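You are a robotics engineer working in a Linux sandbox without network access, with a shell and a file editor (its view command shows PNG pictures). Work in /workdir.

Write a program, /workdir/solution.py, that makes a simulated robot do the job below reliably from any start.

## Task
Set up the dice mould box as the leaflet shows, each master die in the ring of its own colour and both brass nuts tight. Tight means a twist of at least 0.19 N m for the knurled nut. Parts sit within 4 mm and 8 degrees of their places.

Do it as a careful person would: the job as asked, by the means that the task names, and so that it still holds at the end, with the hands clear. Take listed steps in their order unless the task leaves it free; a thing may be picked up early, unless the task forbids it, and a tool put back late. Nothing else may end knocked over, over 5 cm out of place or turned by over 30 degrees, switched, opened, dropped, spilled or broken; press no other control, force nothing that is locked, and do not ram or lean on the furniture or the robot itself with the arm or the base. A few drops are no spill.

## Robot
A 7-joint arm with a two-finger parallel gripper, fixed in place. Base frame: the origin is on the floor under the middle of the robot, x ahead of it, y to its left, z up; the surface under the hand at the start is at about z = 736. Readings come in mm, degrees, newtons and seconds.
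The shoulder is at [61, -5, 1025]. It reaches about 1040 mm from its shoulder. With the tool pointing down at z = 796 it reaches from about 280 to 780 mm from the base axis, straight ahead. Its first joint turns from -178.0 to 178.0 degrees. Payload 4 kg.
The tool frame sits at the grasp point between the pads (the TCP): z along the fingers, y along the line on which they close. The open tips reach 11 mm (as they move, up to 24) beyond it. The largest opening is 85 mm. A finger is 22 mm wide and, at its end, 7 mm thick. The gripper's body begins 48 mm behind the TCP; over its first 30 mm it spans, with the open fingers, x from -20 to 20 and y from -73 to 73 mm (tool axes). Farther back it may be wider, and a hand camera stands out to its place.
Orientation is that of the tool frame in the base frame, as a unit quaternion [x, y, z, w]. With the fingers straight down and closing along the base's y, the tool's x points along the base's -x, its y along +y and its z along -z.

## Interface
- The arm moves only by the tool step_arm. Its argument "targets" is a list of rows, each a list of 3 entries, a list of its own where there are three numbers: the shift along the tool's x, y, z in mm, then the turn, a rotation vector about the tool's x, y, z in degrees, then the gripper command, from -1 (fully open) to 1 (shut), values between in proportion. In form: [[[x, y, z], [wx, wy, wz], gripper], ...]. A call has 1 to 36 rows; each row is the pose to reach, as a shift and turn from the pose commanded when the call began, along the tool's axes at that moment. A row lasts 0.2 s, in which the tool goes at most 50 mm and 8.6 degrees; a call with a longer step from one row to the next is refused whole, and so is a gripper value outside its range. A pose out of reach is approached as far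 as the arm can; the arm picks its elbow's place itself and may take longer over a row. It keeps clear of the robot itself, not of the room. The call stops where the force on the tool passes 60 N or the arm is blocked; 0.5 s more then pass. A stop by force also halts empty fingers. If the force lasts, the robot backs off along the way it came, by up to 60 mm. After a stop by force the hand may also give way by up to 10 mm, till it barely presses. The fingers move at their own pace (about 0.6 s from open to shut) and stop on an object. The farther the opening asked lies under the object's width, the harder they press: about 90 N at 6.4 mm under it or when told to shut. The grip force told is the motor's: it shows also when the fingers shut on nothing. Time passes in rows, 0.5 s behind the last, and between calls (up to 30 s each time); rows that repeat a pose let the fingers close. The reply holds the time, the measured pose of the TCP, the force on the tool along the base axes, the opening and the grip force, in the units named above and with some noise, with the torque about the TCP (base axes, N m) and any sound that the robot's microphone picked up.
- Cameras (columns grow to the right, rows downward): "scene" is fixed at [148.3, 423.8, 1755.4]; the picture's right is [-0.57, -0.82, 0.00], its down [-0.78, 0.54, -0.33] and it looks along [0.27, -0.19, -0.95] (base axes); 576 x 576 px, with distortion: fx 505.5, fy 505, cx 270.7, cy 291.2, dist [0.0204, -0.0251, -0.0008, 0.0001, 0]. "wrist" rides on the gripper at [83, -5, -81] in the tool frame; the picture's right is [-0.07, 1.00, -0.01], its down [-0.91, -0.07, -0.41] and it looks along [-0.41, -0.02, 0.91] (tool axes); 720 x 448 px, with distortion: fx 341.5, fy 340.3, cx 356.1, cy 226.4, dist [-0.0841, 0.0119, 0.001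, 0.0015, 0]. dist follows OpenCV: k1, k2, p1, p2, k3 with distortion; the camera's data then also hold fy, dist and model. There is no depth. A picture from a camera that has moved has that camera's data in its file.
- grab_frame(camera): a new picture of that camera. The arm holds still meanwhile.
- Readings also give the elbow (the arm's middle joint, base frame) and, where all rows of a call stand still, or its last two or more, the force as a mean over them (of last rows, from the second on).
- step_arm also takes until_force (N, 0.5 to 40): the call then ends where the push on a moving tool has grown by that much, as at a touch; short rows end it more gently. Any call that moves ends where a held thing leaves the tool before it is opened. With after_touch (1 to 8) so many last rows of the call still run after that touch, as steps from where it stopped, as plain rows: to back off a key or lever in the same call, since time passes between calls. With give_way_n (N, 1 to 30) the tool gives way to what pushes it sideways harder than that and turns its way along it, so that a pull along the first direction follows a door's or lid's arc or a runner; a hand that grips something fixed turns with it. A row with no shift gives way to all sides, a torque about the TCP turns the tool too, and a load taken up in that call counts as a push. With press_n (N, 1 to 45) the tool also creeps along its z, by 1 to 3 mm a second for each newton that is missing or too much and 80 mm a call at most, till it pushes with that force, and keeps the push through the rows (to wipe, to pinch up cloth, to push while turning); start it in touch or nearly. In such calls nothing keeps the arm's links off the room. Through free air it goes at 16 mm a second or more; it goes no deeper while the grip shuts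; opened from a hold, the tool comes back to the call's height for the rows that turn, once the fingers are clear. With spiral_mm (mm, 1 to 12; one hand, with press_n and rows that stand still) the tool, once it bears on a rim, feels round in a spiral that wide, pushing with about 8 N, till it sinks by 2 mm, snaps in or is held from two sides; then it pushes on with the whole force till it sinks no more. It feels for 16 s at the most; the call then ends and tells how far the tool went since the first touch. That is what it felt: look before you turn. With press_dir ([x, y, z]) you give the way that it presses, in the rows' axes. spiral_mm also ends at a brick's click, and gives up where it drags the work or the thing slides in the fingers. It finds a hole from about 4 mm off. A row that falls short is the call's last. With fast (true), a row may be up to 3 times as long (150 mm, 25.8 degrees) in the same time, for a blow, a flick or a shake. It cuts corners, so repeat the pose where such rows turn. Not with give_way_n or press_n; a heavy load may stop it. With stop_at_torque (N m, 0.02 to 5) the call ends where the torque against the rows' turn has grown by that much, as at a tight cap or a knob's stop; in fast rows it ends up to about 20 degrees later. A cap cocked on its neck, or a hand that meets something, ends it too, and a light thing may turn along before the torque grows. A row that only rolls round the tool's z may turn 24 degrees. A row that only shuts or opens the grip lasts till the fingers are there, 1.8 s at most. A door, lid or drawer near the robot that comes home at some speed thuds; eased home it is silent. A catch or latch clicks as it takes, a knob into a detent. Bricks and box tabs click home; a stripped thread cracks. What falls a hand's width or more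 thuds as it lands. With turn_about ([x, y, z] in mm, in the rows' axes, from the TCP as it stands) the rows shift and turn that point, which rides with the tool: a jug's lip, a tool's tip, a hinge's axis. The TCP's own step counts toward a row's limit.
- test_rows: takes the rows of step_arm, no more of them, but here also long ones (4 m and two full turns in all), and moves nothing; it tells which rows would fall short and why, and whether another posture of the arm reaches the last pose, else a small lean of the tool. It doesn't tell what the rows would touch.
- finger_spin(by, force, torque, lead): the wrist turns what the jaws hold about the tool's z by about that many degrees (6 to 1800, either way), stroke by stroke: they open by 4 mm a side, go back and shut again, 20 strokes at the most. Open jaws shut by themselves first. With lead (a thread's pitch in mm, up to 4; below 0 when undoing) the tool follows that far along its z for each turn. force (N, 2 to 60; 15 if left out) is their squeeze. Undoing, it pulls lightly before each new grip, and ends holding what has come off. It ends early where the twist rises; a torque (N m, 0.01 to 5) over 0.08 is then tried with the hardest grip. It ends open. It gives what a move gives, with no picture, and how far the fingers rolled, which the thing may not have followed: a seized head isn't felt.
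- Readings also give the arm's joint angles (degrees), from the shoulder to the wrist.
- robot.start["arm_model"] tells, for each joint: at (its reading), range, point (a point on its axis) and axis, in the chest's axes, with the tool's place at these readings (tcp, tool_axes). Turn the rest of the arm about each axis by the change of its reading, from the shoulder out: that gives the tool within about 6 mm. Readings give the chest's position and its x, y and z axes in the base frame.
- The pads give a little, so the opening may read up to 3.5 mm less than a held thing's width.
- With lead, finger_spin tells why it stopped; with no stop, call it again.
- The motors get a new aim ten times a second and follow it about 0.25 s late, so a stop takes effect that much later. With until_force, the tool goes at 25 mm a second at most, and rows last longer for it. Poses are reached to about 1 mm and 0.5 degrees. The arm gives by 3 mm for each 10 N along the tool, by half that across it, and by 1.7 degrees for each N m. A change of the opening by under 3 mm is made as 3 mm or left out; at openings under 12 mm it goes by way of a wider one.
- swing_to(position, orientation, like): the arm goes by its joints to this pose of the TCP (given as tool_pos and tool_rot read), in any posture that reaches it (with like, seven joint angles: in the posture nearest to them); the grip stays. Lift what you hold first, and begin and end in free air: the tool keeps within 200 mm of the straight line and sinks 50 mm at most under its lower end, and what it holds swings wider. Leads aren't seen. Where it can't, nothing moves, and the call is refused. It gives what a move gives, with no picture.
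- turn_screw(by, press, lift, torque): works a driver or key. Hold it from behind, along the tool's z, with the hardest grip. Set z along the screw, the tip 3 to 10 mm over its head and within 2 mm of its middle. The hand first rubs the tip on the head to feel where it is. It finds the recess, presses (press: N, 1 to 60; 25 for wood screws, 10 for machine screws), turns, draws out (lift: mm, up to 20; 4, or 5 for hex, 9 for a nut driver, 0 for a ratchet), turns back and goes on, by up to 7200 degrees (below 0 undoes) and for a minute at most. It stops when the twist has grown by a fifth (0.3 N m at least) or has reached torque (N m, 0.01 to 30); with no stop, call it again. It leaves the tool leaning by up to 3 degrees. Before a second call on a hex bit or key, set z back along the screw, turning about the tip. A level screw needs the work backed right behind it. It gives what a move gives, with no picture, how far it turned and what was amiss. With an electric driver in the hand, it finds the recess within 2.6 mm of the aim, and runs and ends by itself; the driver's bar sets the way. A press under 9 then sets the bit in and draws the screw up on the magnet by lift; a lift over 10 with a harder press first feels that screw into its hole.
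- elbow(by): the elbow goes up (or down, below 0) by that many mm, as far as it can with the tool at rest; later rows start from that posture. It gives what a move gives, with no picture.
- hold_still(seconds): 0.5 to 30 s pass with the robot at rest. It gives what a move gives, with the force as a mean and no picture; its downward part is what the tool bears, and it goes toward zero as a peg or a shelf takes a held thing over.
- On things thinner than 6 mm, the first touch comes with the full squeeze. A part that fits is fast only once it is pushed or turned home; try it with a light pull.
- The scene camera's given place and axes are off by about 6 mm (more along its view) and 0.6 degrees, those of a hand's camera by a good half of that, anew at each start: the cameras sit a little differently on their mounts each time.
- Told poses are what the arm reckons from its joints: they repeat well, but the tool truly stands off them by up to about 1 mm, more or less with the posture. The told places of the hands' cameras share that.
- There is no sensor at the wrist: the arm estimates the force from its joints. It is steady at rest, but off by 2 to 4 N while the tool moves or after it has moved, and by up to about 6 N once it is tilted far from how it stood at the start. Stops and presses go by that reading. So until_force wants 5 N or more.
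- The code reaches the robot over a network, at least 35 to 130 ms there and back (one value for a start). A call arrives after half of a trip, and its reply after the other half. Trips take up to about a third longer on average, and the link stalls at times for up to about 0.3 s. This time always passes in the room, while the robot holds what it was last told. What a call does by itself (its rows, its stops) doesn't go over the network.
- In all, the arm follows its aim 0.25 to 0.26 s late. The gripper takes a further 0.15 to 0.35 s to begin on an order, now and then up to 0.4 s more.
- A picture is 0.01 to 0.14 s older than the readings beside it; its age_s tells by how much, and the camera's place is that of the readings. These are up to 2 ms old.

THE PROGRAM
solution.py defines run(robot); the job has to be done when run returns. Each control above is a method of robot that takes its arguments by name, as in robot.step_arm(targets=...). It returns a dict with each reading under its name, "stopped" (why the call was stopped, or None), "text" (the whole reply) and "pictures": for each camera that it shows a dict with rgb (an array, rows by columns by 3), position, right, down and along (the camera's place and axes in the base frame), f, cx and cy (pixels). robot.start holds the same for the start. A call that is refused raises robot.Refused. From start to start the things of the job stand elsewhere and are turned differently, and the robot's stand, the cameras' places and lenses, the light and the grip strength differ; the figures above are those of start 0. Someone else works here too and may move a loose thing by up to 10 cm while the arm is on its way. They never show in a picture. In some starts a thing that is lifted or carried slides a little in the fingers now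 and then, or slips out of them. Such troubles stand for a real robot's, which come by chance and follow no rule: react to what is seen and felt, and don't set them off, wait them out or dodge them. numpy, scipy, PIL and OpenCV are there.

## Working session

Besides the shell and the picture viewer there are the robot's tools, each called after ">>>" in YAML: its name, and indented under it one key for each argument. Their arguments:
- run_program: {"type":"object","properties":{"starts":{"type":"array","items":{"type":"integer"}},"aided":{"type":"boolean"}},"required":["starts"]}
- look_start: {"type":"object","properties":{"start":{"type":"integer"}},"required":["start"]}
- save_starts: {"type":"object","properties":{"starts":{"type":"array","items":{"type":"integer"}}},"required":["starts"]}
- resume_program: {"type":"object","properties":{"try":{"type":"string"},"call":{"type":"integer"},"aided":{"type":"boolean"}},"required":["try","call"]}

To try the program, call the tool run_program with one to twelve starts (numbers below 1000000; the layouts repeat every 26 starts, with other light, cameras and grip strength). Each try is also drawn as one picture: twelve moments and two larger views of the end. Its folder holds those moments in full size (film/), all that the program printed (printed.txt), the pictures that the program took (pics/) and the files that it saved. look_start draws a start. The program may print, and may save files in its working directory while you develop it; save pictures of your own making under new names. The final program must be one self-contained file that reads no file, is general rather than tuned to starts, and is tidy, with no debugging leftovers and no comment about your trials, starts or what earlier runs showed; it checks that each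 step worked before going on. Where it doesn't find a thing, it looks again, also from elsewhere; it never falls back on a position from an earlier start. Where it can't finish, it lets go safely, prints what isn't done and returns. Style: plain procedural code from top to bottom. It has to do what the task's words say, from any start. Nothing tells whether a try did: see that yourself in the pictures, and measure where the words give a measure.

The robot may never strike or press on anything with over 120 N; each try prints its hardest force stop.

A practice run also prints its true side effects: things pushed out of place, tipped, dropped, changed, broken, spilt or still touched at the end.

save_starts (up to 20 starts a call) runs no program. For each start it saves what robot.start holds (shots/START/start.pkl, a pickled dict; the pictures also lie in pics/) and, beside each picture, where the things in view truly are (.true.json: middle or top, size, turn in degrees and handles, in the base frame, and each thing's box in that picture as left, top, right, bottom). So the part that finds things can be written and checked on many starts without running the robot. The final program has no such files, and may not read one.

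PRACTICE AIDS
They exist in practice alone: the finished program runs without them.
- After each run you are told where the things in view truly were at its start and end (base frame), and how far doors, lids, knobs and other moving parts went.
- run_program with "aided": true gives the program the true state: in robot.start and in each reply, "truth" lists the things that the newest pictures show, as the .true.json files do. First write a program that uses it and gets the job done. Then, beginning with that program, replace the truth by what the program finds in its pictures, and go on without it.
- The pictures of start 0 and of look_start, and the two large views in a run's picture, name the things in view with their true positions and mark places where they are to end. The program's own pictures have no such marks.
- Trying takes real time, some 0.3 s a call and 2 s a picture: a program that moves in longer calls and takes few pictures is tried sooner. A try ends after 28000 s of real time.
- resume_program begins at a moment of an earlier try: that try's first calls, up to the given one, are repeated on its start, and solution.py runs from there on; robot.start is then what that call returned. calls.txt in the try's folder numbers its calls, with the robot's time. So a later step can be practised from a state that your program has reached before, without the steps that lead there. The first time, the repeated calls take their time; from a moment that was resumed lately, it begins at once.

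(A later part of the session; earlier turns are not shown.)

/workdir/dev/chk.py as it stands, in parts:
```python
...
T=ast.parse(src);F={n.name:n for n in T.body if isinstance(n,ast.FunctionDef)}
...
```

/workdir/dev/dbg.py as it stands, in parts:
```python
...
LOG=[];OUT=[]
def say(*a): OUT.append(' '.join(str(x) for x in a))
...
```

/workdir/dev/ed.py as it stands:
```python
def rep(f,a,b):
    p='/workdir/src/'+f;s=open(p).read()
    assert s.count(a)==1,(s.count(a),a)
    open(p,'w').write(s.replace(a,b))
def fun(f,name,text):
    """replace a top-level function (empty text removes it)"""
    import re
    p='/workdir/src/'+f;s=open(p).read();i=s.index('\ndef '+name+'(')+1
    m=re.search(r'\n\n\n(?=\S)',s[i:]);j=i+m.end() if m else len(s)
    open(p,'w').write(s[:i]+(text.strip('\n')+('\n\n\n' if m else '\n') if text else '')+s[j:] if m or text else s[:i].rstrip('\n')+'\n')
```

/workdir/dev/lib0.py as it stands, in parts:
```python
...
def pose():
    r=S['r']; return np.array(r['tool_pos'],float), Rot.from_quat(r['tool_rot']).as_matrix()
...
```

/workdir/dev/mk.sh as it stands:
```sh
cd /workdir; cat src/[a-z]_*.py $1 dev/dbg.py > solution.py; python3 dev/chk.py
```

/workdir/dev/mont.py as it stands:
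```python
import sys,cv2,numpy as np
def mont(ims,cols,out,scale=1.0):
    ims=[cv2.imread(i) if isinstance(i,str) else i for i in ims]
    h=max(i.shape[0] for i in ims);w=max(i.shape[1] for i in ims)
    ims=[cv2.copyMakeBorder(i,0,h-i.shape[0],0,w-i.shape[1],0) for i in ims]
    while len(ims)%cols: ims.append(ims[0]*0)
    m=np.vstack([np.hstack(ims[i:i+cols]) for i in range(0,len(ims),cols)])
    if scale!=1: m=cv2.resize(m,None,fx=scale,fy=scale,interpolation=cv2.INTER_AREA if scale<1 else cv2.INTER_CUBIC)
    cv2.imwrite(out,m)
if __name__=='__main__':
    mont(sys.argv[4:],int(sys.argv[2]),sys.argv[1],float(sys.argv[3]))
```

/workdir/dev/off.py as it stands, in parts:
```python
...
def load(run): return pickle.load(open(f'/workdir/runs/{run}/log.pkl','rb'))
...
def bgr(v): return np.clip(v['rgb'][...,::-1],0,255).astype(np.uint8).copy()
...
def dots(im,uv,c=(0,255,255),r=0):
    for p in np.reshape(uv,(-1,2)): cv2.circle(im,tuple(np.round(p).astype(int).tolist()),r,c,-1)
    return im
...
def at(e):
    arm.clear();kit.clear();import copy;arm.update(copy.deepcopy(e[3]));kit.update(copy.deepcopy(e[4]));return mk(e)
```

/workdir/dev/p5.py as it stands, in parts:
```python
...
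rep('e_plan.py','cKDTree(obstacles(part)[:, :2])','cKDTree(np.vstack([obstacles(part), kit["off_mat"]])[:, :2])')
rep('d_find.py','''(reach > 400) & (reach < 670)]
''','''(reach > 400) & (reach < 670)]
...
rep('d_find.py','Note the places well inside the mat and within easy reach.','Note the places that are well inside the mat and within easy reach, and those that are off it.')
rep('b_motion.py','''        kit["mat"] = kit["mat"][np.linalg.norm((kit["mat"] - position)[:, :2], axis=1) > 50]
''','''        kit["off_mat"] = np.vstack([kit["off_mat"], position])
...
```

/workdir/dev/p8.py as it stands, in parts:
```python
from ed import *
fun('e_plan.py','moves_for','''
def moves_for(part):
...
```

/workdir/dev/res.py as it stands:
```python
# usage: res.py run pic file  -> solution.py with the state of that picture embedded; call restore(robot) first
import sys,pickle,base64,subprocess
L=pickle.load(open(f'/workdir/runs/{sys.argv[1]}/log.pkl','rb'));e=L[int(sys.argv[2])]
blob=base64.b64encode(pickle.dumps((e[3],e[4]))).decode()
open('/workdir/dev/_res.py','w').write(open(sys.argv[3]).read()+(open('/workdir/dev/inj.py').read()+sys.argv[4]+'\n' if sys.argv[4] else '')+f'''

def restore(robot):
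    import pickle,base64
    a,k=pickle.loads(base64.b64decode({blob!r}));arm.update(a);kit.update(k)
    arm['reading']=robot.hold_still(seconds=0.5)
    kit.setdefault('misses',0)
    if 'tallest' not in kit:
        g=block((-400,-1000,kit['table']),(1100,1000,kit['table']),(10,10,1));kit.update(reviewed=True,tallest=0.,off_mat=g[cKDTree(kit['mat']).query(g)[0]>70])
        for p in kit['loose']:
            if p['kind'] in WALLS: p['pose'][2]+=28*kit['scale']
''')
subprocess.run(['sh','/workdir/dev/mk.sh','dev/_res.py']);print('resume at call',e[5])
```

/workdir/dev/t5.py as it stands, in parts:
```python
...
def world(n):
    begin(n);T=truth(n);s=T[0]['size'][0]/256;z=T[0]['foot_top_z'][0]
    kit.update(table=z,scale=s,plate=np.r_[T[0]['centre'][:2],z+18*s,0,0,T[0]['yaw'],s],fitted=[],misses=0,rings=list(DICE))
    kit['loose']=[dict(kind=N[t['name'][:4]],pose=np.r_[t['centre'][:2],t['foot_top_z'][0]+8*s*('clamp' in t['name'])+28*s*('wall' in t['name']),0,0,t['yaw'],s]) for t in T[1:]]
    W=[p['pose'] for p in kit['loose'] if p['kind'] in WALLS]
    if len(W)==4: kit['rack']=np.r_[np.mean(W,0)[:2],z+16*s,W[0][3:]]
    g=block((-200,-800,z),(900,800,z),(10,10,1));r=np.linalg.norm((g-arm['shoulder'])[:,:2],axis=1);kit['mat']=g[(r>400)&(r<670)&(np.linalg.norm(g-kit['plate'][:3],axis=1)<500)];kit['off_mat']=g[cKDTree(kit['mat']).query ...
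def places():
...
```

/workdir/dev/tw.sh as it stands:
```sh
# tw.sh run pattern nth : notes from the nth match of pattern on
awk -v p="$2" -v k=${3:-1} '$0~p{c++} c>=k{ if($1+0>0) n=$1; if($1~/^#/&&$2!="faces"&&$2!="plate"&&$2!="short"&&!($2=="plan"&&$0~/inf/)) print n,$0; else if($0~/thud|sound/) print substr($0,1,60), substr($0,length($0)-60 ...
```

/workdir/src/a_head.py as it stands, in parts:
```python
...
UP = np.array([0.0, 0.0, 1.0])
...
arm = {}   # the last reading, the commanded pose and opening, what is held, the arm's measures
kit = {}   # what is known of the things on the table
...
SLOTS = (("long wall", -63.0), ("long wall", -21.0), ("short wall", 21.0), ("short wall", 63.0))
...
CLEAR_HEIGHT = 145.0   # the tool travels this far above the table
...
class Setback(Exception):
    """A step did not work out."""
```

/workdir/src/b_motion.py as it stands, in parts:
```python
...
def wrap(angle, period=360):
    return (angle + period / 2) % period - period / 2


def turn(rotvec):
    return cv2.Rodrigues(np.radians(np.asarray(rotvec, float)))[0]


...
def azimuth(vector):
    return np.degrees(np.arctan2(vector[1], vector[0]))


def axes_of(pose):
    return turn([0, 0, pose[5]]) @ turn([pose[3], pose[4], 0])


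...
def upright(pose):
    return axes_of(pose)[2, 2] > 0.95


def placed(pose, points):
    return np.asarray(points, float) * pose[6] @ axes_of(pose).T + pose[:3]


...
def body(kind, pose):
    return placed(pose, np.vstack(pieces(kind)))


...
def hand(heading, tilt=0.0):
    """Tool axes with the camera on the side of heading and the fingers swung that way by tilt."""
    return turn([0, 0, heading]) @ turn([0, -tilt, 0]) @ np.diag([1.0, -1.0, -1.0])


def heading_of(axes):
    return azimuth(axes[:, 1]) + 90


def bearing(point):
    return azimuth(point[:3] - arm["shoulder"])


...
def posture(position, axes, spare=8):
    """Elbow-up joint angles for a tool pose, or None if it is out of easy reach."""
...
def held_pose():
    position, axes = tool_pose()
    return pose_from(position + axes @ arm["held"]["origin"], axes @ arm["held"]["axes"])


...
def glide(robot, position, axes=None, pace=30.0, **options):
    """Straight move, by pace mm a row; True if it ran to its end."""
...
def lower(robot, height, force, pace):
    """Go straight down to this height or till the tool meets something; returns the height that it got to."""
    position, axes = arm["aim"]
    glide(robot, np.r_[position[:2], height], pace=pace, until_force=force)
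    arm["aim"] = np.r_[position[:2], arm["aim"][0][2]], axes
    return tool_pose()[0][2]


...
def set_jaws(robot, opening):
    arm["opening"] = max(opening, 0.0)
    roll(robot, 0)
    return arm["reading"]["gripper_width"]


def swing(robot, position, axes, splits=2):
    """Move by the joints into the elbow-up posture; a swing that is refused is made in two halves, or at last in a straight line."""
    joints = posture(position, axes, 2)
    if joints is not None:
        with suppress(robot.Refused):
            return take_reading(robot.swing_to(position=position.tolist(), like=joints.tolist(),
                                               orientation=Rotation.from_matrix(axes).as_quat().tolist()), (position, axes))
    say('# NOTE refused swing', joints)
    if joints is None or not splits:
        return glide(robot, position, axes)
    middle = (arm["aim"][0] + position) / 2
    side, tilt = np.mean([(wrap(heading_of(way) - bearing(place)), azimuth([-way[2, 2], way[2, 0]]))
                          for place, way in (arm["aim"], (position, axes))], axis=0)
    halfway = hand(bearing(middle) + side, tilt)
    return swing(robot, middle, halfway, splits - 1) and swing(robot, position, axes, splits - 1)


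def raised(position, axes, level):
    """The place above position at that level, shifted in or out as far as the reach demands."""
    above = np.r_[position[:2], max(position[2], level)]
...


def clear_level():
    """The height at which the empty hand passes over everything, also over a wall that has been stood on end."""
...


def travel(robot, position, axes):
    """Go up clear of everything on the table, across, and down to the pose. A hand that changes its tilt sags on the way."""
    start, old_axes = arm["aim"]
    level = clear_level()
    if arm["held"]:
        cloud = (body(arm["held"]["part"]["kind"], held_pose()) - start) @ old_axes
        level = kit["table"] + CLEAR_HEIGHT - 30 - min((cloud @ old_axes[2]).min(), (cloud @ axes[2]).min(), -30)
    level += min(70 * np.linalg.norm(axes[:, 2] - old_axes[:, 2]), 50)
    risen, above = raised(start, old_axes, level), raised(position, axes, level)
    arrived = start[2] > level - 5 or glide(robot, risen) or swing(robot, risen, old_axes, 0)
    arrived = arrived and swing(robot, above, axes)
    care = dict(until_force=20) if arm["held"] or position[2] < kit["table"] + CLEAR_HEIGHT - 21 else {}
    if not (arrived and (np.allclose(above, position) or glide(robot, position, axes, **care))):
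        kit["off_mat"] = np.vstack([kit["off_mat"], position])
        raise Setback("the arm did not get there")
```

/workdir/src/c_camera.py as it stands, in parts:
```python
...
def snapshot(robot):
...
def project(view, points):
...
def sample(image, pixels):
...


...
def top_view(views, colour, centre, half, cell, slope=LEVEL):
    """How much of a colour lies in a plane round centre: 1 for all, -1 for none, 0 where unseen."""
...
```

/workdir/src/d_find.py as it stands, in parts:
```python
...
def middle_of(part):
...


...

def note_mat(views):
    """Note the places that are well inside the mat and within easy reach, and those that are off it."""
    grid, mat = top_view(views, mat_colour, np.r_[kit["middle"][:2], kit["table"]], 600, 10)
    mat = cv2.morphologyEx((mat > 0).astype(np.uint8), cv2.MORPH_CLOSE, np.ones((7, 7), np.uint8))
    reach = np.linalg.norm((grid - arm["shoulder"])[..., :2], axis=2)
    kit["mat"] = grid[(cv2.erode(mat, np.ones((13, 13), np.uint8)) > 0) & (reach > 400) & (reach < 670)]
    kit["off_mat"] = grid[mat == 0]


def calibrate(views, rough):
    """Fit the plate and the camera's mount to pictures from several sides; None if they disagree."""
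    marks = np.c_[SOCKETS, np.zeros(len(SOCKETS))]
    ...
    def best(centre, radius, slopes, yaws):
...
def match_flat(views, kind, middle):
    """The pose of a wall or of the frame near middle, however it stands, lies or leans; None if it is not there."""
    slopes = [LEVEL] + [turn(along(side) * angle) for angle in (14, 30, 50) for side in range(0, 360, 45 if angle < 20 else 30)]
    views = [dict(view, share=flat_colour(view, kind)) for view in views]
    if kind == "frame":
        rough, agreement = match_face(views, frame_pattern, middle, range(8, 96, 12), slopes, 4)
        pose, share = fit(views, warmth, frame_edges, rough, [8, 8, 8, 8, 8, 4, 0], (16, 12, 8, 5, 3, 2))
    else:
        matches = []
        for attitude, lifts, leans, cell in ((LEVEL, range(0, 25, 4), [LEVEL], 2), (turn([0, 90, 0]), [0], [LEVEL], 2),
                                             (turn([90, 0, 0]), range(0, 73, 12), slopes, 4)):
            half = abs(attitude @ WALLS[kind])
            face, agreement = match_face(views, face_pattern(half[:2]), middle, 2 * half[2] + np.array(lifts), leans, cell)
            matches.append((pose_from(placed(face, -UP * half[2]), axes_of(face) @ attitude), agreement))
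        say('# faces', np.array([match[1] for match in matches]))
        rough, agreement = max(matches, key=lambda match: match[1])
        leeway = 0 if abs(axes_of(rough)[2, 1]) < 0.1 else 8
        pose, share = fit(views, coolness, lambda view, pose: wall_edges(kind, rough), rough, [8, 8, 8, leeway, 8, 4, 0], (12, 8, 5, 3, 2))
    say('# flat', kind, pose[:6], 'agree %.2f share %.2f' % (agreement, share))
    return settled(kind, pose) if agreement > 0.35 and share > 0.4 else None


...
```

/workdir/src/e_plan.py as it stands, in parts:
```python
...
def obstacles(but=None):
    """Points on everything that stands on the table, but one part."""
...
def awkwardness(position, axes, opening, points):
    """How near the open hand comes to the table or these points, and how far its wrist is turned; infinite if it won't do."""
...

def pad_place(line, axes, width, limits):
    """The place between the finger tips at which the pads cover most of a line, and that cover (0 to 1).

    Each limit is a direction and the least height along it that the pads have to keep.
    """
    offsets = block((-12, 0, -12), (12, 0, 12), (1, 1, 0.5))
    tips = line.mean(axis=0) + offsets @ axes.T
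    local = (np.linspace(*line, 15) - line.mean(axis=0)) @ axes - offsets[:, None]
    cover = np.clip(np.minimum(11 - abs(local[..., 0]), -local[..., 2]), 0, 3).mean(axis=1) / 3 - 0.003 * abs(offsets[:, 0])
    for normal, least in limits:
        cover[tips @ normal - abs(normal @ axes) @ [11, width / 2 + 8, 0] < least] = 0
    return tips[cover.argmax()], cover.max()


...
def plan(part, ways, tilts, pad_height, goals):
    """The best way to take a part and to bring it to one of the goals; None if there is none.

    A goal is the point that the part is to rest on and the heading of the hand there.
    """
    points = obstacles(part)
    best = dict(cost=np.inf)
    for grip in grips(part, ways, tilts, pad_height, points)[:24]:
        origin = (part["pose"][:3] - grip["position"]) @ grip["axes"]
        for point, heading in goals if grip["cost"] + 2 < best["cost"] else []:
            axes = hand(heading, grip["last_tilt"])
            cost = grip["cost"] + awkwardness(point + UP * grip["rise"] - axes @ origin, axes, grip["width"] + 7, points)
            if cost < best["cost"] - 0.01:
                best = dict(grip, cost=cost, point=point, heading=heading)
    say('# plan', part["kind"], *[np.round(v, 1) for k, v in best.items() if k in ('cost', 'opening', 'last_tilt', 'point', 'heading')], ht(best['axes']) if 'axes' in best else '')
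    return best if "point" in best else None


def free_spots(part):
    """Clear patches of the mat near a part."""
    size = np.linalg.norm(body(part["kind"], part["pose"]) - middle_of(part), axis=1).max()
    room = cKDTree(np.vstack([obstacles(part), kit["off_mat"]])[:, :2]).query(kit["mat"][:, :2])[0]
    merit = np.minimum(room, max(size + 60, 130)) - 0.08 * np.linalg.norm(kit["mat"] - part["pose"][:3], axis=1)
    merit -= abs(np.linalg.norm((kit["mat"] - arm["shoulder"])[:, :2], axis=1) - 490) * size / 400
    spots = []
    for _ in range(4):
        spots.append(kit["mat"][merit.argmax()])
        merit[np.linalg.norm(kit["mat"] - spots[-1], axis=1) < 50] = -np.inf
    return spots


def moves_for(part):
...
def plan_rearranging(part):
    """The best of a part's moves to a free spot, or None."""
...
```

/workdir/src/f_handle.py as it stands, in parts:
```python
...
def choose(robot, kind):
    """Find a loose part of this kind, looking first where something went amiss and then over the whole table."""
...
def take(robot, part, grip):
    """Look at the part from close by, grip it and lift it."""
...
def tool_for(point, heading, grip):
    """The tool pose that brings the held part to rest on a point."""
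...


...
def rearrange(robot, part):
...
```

View /workdir/m1.png

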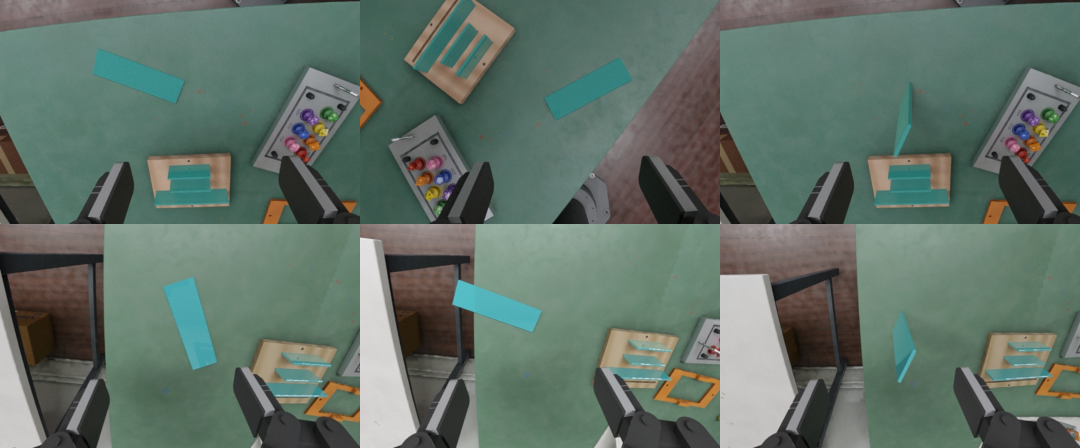

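```bash
cd /workdir/dev; cat > _e.py <<'E'
from ed import *
fun('d_find.py','note_mat','''
def note_mat(views):
    """Note the places that are well inside the mat and within easy reach, how far they are from its edge, and those that are off it."""
    grid, mat = top_view(views, mat_colour, np.r_[kit["middle"][:2], kit["table"]], 700, 10)
    mat = cv2.morphologyEx((mat > 0).astype(np.uint8), cv2.MORPH_CLOSE, np.ones((7, 7), np.uint8))
    inside = grid[cv2.erode(mat, np.ones((13, 13), np.uint8)) > 0]
    outline = cv2.convexHull(inside[:, :2].astype(np.float32))
    reach = np.linalg.norm((inside - arm["shoulder"])[:, :2], axis=1)
    kit.update(mat=inside[(reach > 400) & (reach < 670)], off_mat=grid[mat == 0])
    kit["margins"] = np.array([60 + cv2.pointPolygonTest(outline, (x, y), True) for x, y, _ in kit["mat"].tolist()])
''')
fun('e_plan.py','free_spots','''
def free_spots(part):
    """Clear patches of the mat near a part and away from the table's edge."""
    size = np.linalg.norm(body(part["kind"], part["pose"]) - middle_of(part), axis=1).max()
    room = cKDTree(np.vstack([obstacles(part), kit["off_mat"]])[:, :2]).query(kit["mat"][:, :2])[0]
    merit = np.minimum(room, max(size + 70, 130)) + 0.7 * np.minimum(kit["margins"], 190 + size / 2)
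    merit -= 0.08 * (np.linalg.norm(kit["mat"] - part["pose"][:3], axis=1) + abs(np.linalg.norm((kit["mat"] - arm["shoulder"])[:, :2], axis=1) - 500))
    spots = []
    for _ in range(4):
        spots.append(kit["mat"][merit.argmax()])
        merit[np.linalg.norm(kit["mat"] - spots[-1], axis=1) < 50] = -np.inf
    return spots
''')
rep('e_plan.py','''            cost = grip["cost"] + awkwardness(point + UP * grip["rise"] - axes @ origin, axes, grip["width"] + 7, points)
            if cost < best["cost"] - 0.01:
''','''            position = point + UP * grip["rise"] - axes @ origin
            cost = grip["cost"] + awkwardness(position, axes, grip["width"] + 7, points)
            if cost < best["cost"] - 0.01 and (grip["last_tilt"] < 40 or can_leave(position, axes)):
''')
rep('e_plan.py','''def pad_place(''','''def can_leave(position, axes):
    """Whether the hand can draw back from this pose and then go straight up."""
    return all(posture(position - 55 * axes[:, 2] + UP * rise, axes, 4) is not None for rise in (0, 130))


def pad_place(''')
fun('b_motion.py','travel','''
def travel(robot, position, axes):
    """Go up clear of everything on the table, across, and down to the pose.

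    A hand that changes its tilt sags and swings wide on the way, so one that carries something tilts by stages once it is across.
    """
    start, old_axes = arm["aim"]
    level, stages = clear_level() + min(70 * np.linalg.norm(axes[:, 2] - old_axes[:, 2]), 50), []
    if arm["held"]:
        change = tilt_of(axes) - tilt_of(old_axes)
        stages = [axes @ turn([0, -rest, 0]) for rest in np.linspace(change, 0, int(abs(change) / 22) + 1)[:-1]]
        cloud = (body(arm["held"]["part"]["kind"], held_pose()) - start) @ old_axes
        level = kit["table"] + CLEAR_HEIGHT - 30 - min(-30, *((cloud @ way[2]).min() for way in [old_axes, axes] + stages))
        level += min(70 * np.linalg.norm((stages + [axes])[0][:, 2] - old_axes[:, 2]), 50)
    risen, above = raised(start, old_axes, level), raised(position, axes, level)
    arrived = start[2] > level - 5 or glide(robot, risen) or swing(robot, risen, old_axes, 0)
    for way in [way for way in stages if posture(above, way, 4) is not None] + [axes]:
        arrived = arrived and swing(robot, above, way)
    care = dict(until_force=20) if arm["held"] or position[2] < kit["table"] + CLEAR_HEIGHT - 21 else {}
    if not (arrived and (np.allclose(above, position) or glide(robot, position, axes, **care))):
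        kit["off_mat"] = np.vstack([kit["off_mat"], position])
        raise Setback("the arm did not get there")
''')
rep('b_motion.py','''def bearing(point):''','''def tilt_of(axes):
    return azimuth([-axes[2, 2], axes[2, 0]])


def bearing(point):''')
rep('b_motion.py','''    side, tilt = np.mean([(wrap(heading_of(way) - bearing(place)), azimuth([-way[2, 2], way[2, 0]]))
                          for place, way in (arm["aim"], (position, axes))], axis=0)''','''    side, tilt = np.mean([(wrap(heading_of(way) - bearing(place)), tilt_of(way)) for place, way in (arm["aim"], (position, axes))], axis=0)''')
rep('d_find.py','if agreement > 0.35 and share > 0.4 else None','if agreement > 0.35 and share > 0.4 and agreement + share > 0.95 else None')
E
python3 _e.py; sed -i "s/kit\['off_mat'\]=g\[cKDTree(kit\['mat'\]).query(g)\[0\]>70\]/&;kit['margins']=np.linalg.norm((kit['mat']-arm['shoulder'])[:,:2],axis=1)*.75-190/" t5.py; sed -i "s/    kit.setdefault('misses',0)/    kit.setdefault('misses',0);kit.setdefault('margins',250)/" res.py
cat ../runs/02[5-9]*/trace.txt ../runs/033*/trace.txt | grep "# flat" | sed -E 's/# flat (\w+).*agree (\S+) share (\S+)/\1 \2 \3/' | awk '$2>0.3&&$3>0.35&&$2+$3<1.25{printf "%s ",$0}'; echo; grep -B4 "SETBACK.*did not get there" ../runs/033_start109/trace.txt | cut -c1-330
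(python3 t9.py 2 50 11 15 | tail -n +7 > /tmp/a.txt &  python3 t9.py 3 50 0 11 | tail -n +7; python3 t9.py 3 30 16 18 | tail -n +7; wait; cat /tmp/a.txt)
```

```text
long 0.84 0.40 long 0.32 0.37 short 0.31 0.54 short 0.31 0.50 short 0.36 0.42 
485 step_ rearrange/take/lift  t 932.8 p 463.8 -311.4 777.6 h -102.8 -20.1 0.0 F 0.9 1.1 0.7 T -0.47 0.38 0.1 w 52.0 56.0
486 step_ rearrange/set_down  t 934.9 p 463.3 -311.6 984.4 h -102.8 -20.2 0.1 F 0.6 1.6 0.8 T -0.34 0.29 0.01 w 52.0 56.3
487 swing rearrange/set_down  t 942.7 p 479.9 -270.8 983.8 h -64.1 69.8 -0.1 F 2.8 -2.3 -1.7 T -0.24 0.08 -0.15 w 52.0 56.1
488 step_ rearrange/set_down {'until_force': 20} t 949.1 p 445.1 -248.4 844.7 h -64.1 69.8 -0.1 F 2.5 -0.8 0.0 T 0.04 0.05 -0.03 w 52.0 55.6 out of reach, approached as far as the arm can: row 6 (row 6: joint 6, 7 at its end (1 is at the shoulder); short by 7.0 mm and 0.0 degrees)
# SETBACK fitting a long wall the arm did not get there
[(('cone', 2), 9), (('cone', 3), 13), (('die', 2), 13), (('die', 3), 14), (('die', 4), 1)] 61.34103012084961
[(('nut', 'FAIL'), 1), (('nut', 2), 11), (('nut', 3), 10), (('nut', 4), 5), (('nut', 5), 3)] 90.77308821678162
14 short wall [ 799.19 -300.81  770.12    0.      0.     62.7 ] r798 floor 0 gap 115 drag drag drag drag drag drag drag drag LOOP
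[(('long wall', 1), 6), (('long wall', 2), 1), (('long wall', 3), 11), (('long wall', 4), 1), (('short wall', 'LOOP'), 1), (('short wall', 1), 9), (('short wall', 3), 8), (('short wall', 4), 13)] 32.81054639816284
```

```bash
cd /workdir; sed -i 's/for rise in (0, 130))/for rise in (0, 65, 130))/' src/e_plan.py; cat > dev/x10.py <<'E'
ST=dict(n=0)
def wt(robot,p):
    snapshot(robot);T=LOG[-1][1]['truth'];T=T if isinstance(T,list) else T['things'];R=hand(heading_of(arm['aim'][1]))
    return [((t['centre']-p[:3])@R).round().astype(int).tolist()+[t['tilt']] for t in T if 'wall' in t['name'] and np.linalg.norm(p[:3]-t['centre'])<125][:1]
def set_down(robot, position, axes):
    a=axes@arm['held']['axes'];end=abs(a[2,0])>.9;edge=abs(a[2,2])>.99 and tilt_of(axes)>30
    v=ST['n']%4 if end else ST['n']%2*2;ST['n']+=end
    if v%2: axes=axes@turn([0,-.7,0])
    travel(robot, position + UP * 20, axes)
    lower(robot, position[2] - 4, force=5, pace=2)
    part, pose, width = arm["held"]["part"], held_pose(), arm['held']['width'];arm['held']=None;o=[]
    if v>1: o+=[set_jaws(robot,width-2.5),arm['reading']['grip_force'],set_jaws(robot,width+.6)]
    set_jaws(robot,width+8)
    if end or edge: o+=wt(robot,pose)
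    glide(robot, arm["aim"][0] - 55 * axes[:,2], pace=20)
    if end or edge: o+=wt(robot,pose);say('@','end' if end else 'edge',v,*o)
    kit["tallest"] = body(part["kind"], pose)[:, 2].max()
    kit["loose"].append(dict(part, pose=pose, fitness=9, examined=False))
def cycle(robot):
    part=choose(robot,'long wall');say('@ found',abs(axes_of(part['pose'])[2]).argmax(),part['pose'][:2].round())
    if upright(part['pose']):
        grip=plan_rearranging(part);take(robot,part,grip);p,R=tool_for(grip['point'],grip['heading'],grip)
        set_down(robot,p,R@turn([14,0,0]));kit['loose'].pop();kit['doubtful'].append(p)
    else: rearrange(robot,part)
    return ST['n']>=12 or False
def steps(): return [('cycle',lambda r,x:bool(cycle(r)),0)]
ATTEMPTS=36
E
sh dev/mk.sh dev/x10.py
```

```text
(no output)
```

>>> run_program:
  starts: [204,205,109]
  aided: true

```text
start 204: the program ran to its end; ended at 1114 s after 456 calls; force stops 0; side effects: none; picture: runs/034_start204/film.png
truly, at the start (base frame, mm): mould plate middle [202.0, -445.0, 789.0], turned 107.0 degrees; four-sided master die middle [632.0, -348.0, 766.0], turned -179.0 degrees; six-sided master die middle [602.0, -403.0, 771.0], turned -112.0 degrees; eight-sided master die middle [541.0, -238.0, 770.0], turned -114.0 degrees; ten-sided master die middle [647.0, -558.0, 769.0], turned -129.0 degrees; percentile master die middle [336.0, -428.0, 769.0], turned 130.0 degrees; twelve-sided master die middle [521.0, -325.0, 769.0], turned -174.0 degrees; twenty-sided master die middle [565.0, -509.0, 770.0], turned 178.0 degrees; register cone middle [452.0, -436.0, 760.0], turned 158.0 degrees; register cone middle [334.0, -564.0, 760.0], turned -29.0 degrees; register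 cone middle [412.0, -459.0, 760.0], turned 0.0 degrees; register cone middle [369.0, -384.0, 760.0], turned -51.0 degrees; short mould wall middle [58.0, -662.0, 780.0], turned -141.0 degrees; short mould wall middle [82.0, -693.0, 780.0], turned -141.0 degrees; long mould wall middle [107.0, -723.0, 780.0], turned -141.0 degrees; long mould wall middle [131.0, -754.0, 780.0], turned -141.0 degrees
truly, at the end (base frame, mm): mould plate middle [202.0, -445.0, 789.0], turned 107.0 degrees; four-sided master die middle [629.0, -399.0, 766.0], turned 63.0 degrees; six-sided master die middle [565.0, -435.0, 771.0], turned -147.0 degrees; eight-sided master die middle [541.0, -238.0, 770.0], turned -114.0 degrees; ten-sided master die middle [647.0, -558.0, 769.0], turned -129.0 degrees; percentile master die middle [336.0, -428.0, 769.0], turned 130.0 degrees; twelve-sided master die middle [523.0, -326.0, 769.0], turned -175.0 degrees; twenty-sided master die middle [565.0, -509.0, 770.0], turned 178.0 degrees; register cone middle [452.0, -436.0, 760.0], turned 158.0 degrees; register cone middle [334.0, -564.0, 760.0], turned -29.0 degrees; register cone middle [412.0, -459.0, 760.0], turned 0.0 degrees; register cone middle [369.0, -384.0, 760.0], turned -51.0 degrees; short mould wall middle [58.0, -662.0, 780.0], turned -141.0 degrees; short mould wall middle [82.0, -693.0, 780.0], turned -141.0 degrees; long mould wall middle [107.0, -723.0, 780.0], turned -141.0 degrees; long mould wall middle [607.0, -251.0, 752.0], turned -81.0 degrees
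cycle: the arm did not get there
cycle: the arm did not get there
cycle: the arm did not get there
cycle: the arm did not get there
The mould box is set up and both nuts are tight.
real 909

start 205: the program ran to its end; ended at 1394 s after 585 calls; force stops 0; side effects: none; picture: runs/034_start205/film.png
truly, at the start (base frame, mm): mould plate middle [284.0, -437.0, 782.0], turned 4.0 degrees; four-sided master die middle [220.0, -311.0, 757.0], turned -12.0 degrees; six-sided master die middle [621.0, -238.0, 762.0], turned 54.0 degrees; eight-sided master die middle [434.0, -734.0, 761.0], turned 10.0 degrees; ten-sided master die middle [494.0, -448.0, 760.0], turned 85.0 degrees; percentile master die middle [571.0, -318.0, 760.0], turned 135.0 degrees; twelve-sided master die middle [664.0, -489.0, 760.0], turned -41.0 degrees; twenty-sided master die middle [525.0, -530.0, 761.0], turned -120.0 degrees; register cone middle [600.0, -598.0, 750.0], turned 11.0 degrees; register cone middle [452.0, -596.0, 750.0], turned 151.0 degrees; register cone middle [527.0, -435.0, 750.0], turned -131.0 degrees; register cone middle [477.0, -554.0, 750.0], turned -126.0 degrees; short mould wall middle [-6.0, -472.0, 771.0], turned -177.0 degrees; short mould wall middle [-3.0, -514.0, 771.0], turned -177.0 degrees; long mould wall middle [-1.0, -556.0, 771.0], turned -177.0 degrees; long mould wall middle [1.0, -598.0, 771.0], turned -177.0 degrees
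truly, at the end (base frame, mm): mould plate middle [284.0, -437.0, 782.0], turned 4.0 degrees; four-sided master die middle [220.0, -311.0, 757.0], turned -12.0 degrees; six-sided master die middle [621.0, -238.0, 762.0], turned 54.0 degrees; eight-sided master die middle [434.0, -734.0, 761.0], turned 10.0 degrees; ten-sided master die middle [494.0, -448.0, 760.0], turned 85.0 degrees; percentile master die middle [571.0, -318.0, 760.0], turned 135.0 degrees; twelve-sided master die middle [664.0, -489.0, 760.0], turned -41.0 degrees; twenty-sided master die middle [525.0, -530.0, 761.0], turned -120.0 degrees; register cone middle [600.0, -598.0, 750.0], turned 11.0 degrees; register cone middle [452.0, -596.0, 750.0], turned 151.0 degrees; register cone middle [527.0, -435.0, 750.0], turned -131.0 degrees; register cone middle [477.0, -554.0, 750.0], turned -126.0 degrees; short mould wall middle [-6.0, -472.0, 771.0], turned -177.0 degrees; short mould wall middle [-3.0, -514.0, 771.0], turned -177.0 degrees; long mould wall middle [-1.0, -556.0, 771.0], turned -177.0 degrees; long mould wall middle [-194.0, -470.0, 833.0], turned 176.0 degrees
cycle: it slipped out of the fingers
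cycle: it slipped out of the fingers
cycle: the arm did not get there
The mould box is set up and both nuts are tight.
real 1127

start 109: the program ran to its end; ended at 1920 s after 647 calls; force stops 0; side effects: none; picture: runs/034_start109/film.png
truly, at the start (base frame, mm): mould plate middle [566.0, 193.0, 773.0], turned -71.0 degrees; four-sided master die middle [364.0, 417.0, 750.0], turned -88.0 degrees; six-sided master die middle [595.0, 430.0, 754.0], turned 166.0 degrees; eight-sided master die middle [564.0, 490.0, 754.0], turned -155.0 degrees; ten-sided master die middle [696.0, 353.0, 753.0], turned -175.0 degrees; percentile master die middle [641.0, 493.0, 753.0], turned 92.0 degrees; twelve-sided master die middle [580.0, 609.0, 753.0], turned 15.0 degrees; twenty-sided master die middle [548.0, 444.0, 754.0], turned -135.0 degrees; register cone middle [434.0, 196.0, 744.0], turned 59.0 degrees; register cone middle [562.0, 352.0, 744.0], turned 126.0 degrees; register cone middle [402.0, 166.0, 744.0], turned -47.0 degrees; register cone middle [553.0, 409.0, 744.0], turned 86.0 degrees; short mould wall middle [580.0, -108.0, 764.0], turned -83.0 degrees; short mould wall middle [619.0, -104.0, 764.0], turned -83.0 degrees; long mould wall middle [658.0, -99.0, 764.0], turned -83.0 degrees; long mould wall middle [697.0, -94.0, 764.0], turned -83.0 degrees
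truly, at the end (base frame, mm): mould plate middle [566.0, 193.0, 773.0], turned -71.0 degrees; four-sided master die middle [364.0, 417.0, 750.0], turned -88.0 degrees; six-sided master die middle [595.0, 430.0, 754.0], turned 166.0 degrees; eight-sided master die middle [564.0, 490.0, 754.0], turned -155.0 degrees; ten-sided master die middle [696.0, 353.0, 753.0], turned -175.0 degrees; percentile master die middle [641.0, 493.0, 753.0], turned 92.0 degrees; twelve-sided master die middle [580.0, 609.0, 753.0], turned 15.0 degrees; twenty-sided master die middle [548.0, 444.0, 754.0], turned -135.0 degrees; register cone middle [434.0, 196.0, 744.0], turned 59.0 degrees; register cone middle [562.0, 352.0, 744.0], turned 126.0 degrees; register cone middle [402.0, 166.0, 744.0], turned -47.0 degrees; register cone middle [553.0, 409.0, 744.0], turned 86.0 degrees; short mould wall middle [580.0, -108.0, 764.0], turned -83.0 degrees; short mould wall middle [619.0, -104.0, 764.0], turned -83.0 degrees; long mould wall middle [658.0, -99.0, 764.0], turned -83.0 degrees; long mould wall middle [751.0, -87.0, 736.0], turned -88.0 degrees
cycle: it slipped out of the fingers
Not done: cycle
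real 1452
```

```bash
cd /workdir; for s in 204 205 109; do grep "^@\|SETBACK" runs/034_start$s/trace.txt | sed -E 's/@ found ([0-9]).*/=\1/; s/@ //; s/, /,/g' | tr '\n' ' ' | sed 's/ end/\nend/g'; echo; echo; done
```

```text
=2 =1 # SETBACK cycle the arm did not get there =1
end 1 [-21,-1,1,90] [-63,-4,32,89] =1 # SETBACK cycle the arm did not get there =1
end 3 51.9 20.5 52.8 [-2,0,1,90] [-2,0,1,90] =0 edge 0 [-1,0,1,0] [-1,0,1,0] =2 =1
end 0 [-36,0,7,90] [-53,1,18,90] =1
end 1 [63,-1,27,90] =1
end 2 51.9 20.2 52.4 =1 # SETBACK cycle the arm did not get there # SETBACK cycle the arm did not get there =1
end 0 [83,-1,53,90] =1
end 1 [9,0,1,90] =1
end 2 51.9 19.9 52.4 =1
end 3 51.9 20.0 53.2 

=2 =1
end 0 [-33,2,8,89] [-44,-15,80,90] =1
end 1 [24,1,4,90] =1
end 2 56.5 19.2 57.2 =1
end 3 56.5 19.3 57.6 =1
end 0 [26,0,3,90] =1
end 1 [-3,0,1,90] [-2,1,1,90] =0 # SETBACK cycle it slipped out of the fingers =0 # SETBACK cycle it slipped out of the fingers =1 # SETBACK cycle the arm did not get there =1
end 3 56.5 19.0 57.2 =1
end 0 [0,0,2,90] [-1,0,2,90] =0 edge 2 5.0 17.5 6.5 [0,-2,-1,0] [0,-2,-1,0] =2 =1
end 1 [97,0,78,90] =1
end 2 56.5 19.9 57.2 [-1,1,1,90] [-1,1,1,90] =0 edge 2 4.7 18.3 6.1 =2 =1
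end 3 56.5 19.4 57.2 [-2,0,1,90] [-2,0,1,90] 

=2 # SETBACK cycle it slipped out of the fingers =1 =1 =1 =1 =1 =1 =1 =1 =1 =1 =1 =1 =1 =1 =1 =1 =1 =1 =1 =1 =1 =1 =1 =1 =1 =1 =1 =1 =1 =1 =1 =1 =1 =1 =1 
```

```bash
cd /workdir; grep "NOTE drag\|# flat" runs/034_start109/trace.txt | sed -E 's/([0-9])\.[0-9]*/\1/g; s/ +/ /g; s/agree.*//; s/# (flat long wall|NOTE)//' | head -14 | tr '\n' ' '; echo; grep -B1 "SETBACK.*did not get" runs/034_start20[45]/trace.txt | grep -v "^--\|SETBACK" | sed -E 's/.*txt-//; s/ F [^w]* w / w /' | cut -c1-260; cd dev; cat > v4.py <<'E'
from off import *
L=load('033_start204');ims=[]
for i in range(len(L)-1,0,-1):
    e=L[i]
    if 'take' in e[0] and len(e[4]['fitted'])==14 : break
for e in (L[79],[e for e in L if 'topple/take' in e[0]][1]):
    v=at(e);r=kit['rack'];g=np.stack(np.meshgrid(np.arange(-110,110,.45),np.arange(-90,90,.45)),-1);P=placed(r,np.dstack([g,0*g[...,0]]))
    im=sample(bgr(v),project(v,P));ims.append(dots(im,[[(x+110)/.45,(y+d+90)/.45] for k,y in SLOTS for d in(-2.5,2.5) for x in (-40,0,40)],(0,0,255),1))
mont(ims,2,'/workdir/m1.png',1)
E
python3 v4.py
```

```text
 [740 -85 744 102 4 83 ]   drag [30 10 0 ]  [751 -87 735 90 0 91]   drag [30 10 0 ]  [751 -87 734 90 1 91]   drag [30 10 0 ]  [751 -87 735 90 0 91]   drag [30 10 0 ]  [751 -87 735 90 0 91 ]   drag [30 10 0 ]  [751 -87 734 90 0 91]   drag [30 10 0 ]  [751 -87 735 90 0 91]   drag [30 10 0 ] 
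71 step_ cycle/rearrange/set_down  t 153.7 p 690.9 -183.8 999.4 h 46.9 -13.2 2.4 w 51.9 49.9 out of reach, approached as far as the arm can: row 8 (row 8: joint 4, 6 at its end (1 is at the shoulder); short by 1.0 mm and 6.0 degrees)
125 step_ cycle/rearrange/set_down  t 295.7 p 580.7 -39.3 1073.0 h 17.9 -19.1 0.5 w 51.7 42.5 out of reach, approached as far as the arm can: row 11 (row 11: joint 6 at its end (1 is at the shoulder); short by 3.0 mm and 8.0 degrees)
320 step_ cycle/rearrange/set_down  t 785.8 p 687.2 -359.0 975.2 h 78.6 -20.3 0.4 w 51.9 49.9 out of reach, approached as far as the arm can: row 3 (row 3: joint 4 at its end (1 is at the shoulder); short by 3.0 mm and 4.0 degrees)
324 step_ let_go/set_down  t 795.2 p 654.4 -352.9 983.7 h 59.8 -20.5 1.4 w 51.9 49.8 out of reach, approached as far as the arm can: row 2 (row 2: joint 4 at its end (1 is at the shoulder); short by 5.0 mm and 4.0 degrees)
309 step_ cycle/rearrange/set_down  t 735.8 p -232.3 -535.9 989.0 h -61.7 -20.1 -2.8 w 54.7 19.9 out of reach, approached as far as the arm can: row 2 (row 2: joint 6 at its end (1 is at the shoulder); short by 3.0 mm and 7.0 degrees)
```

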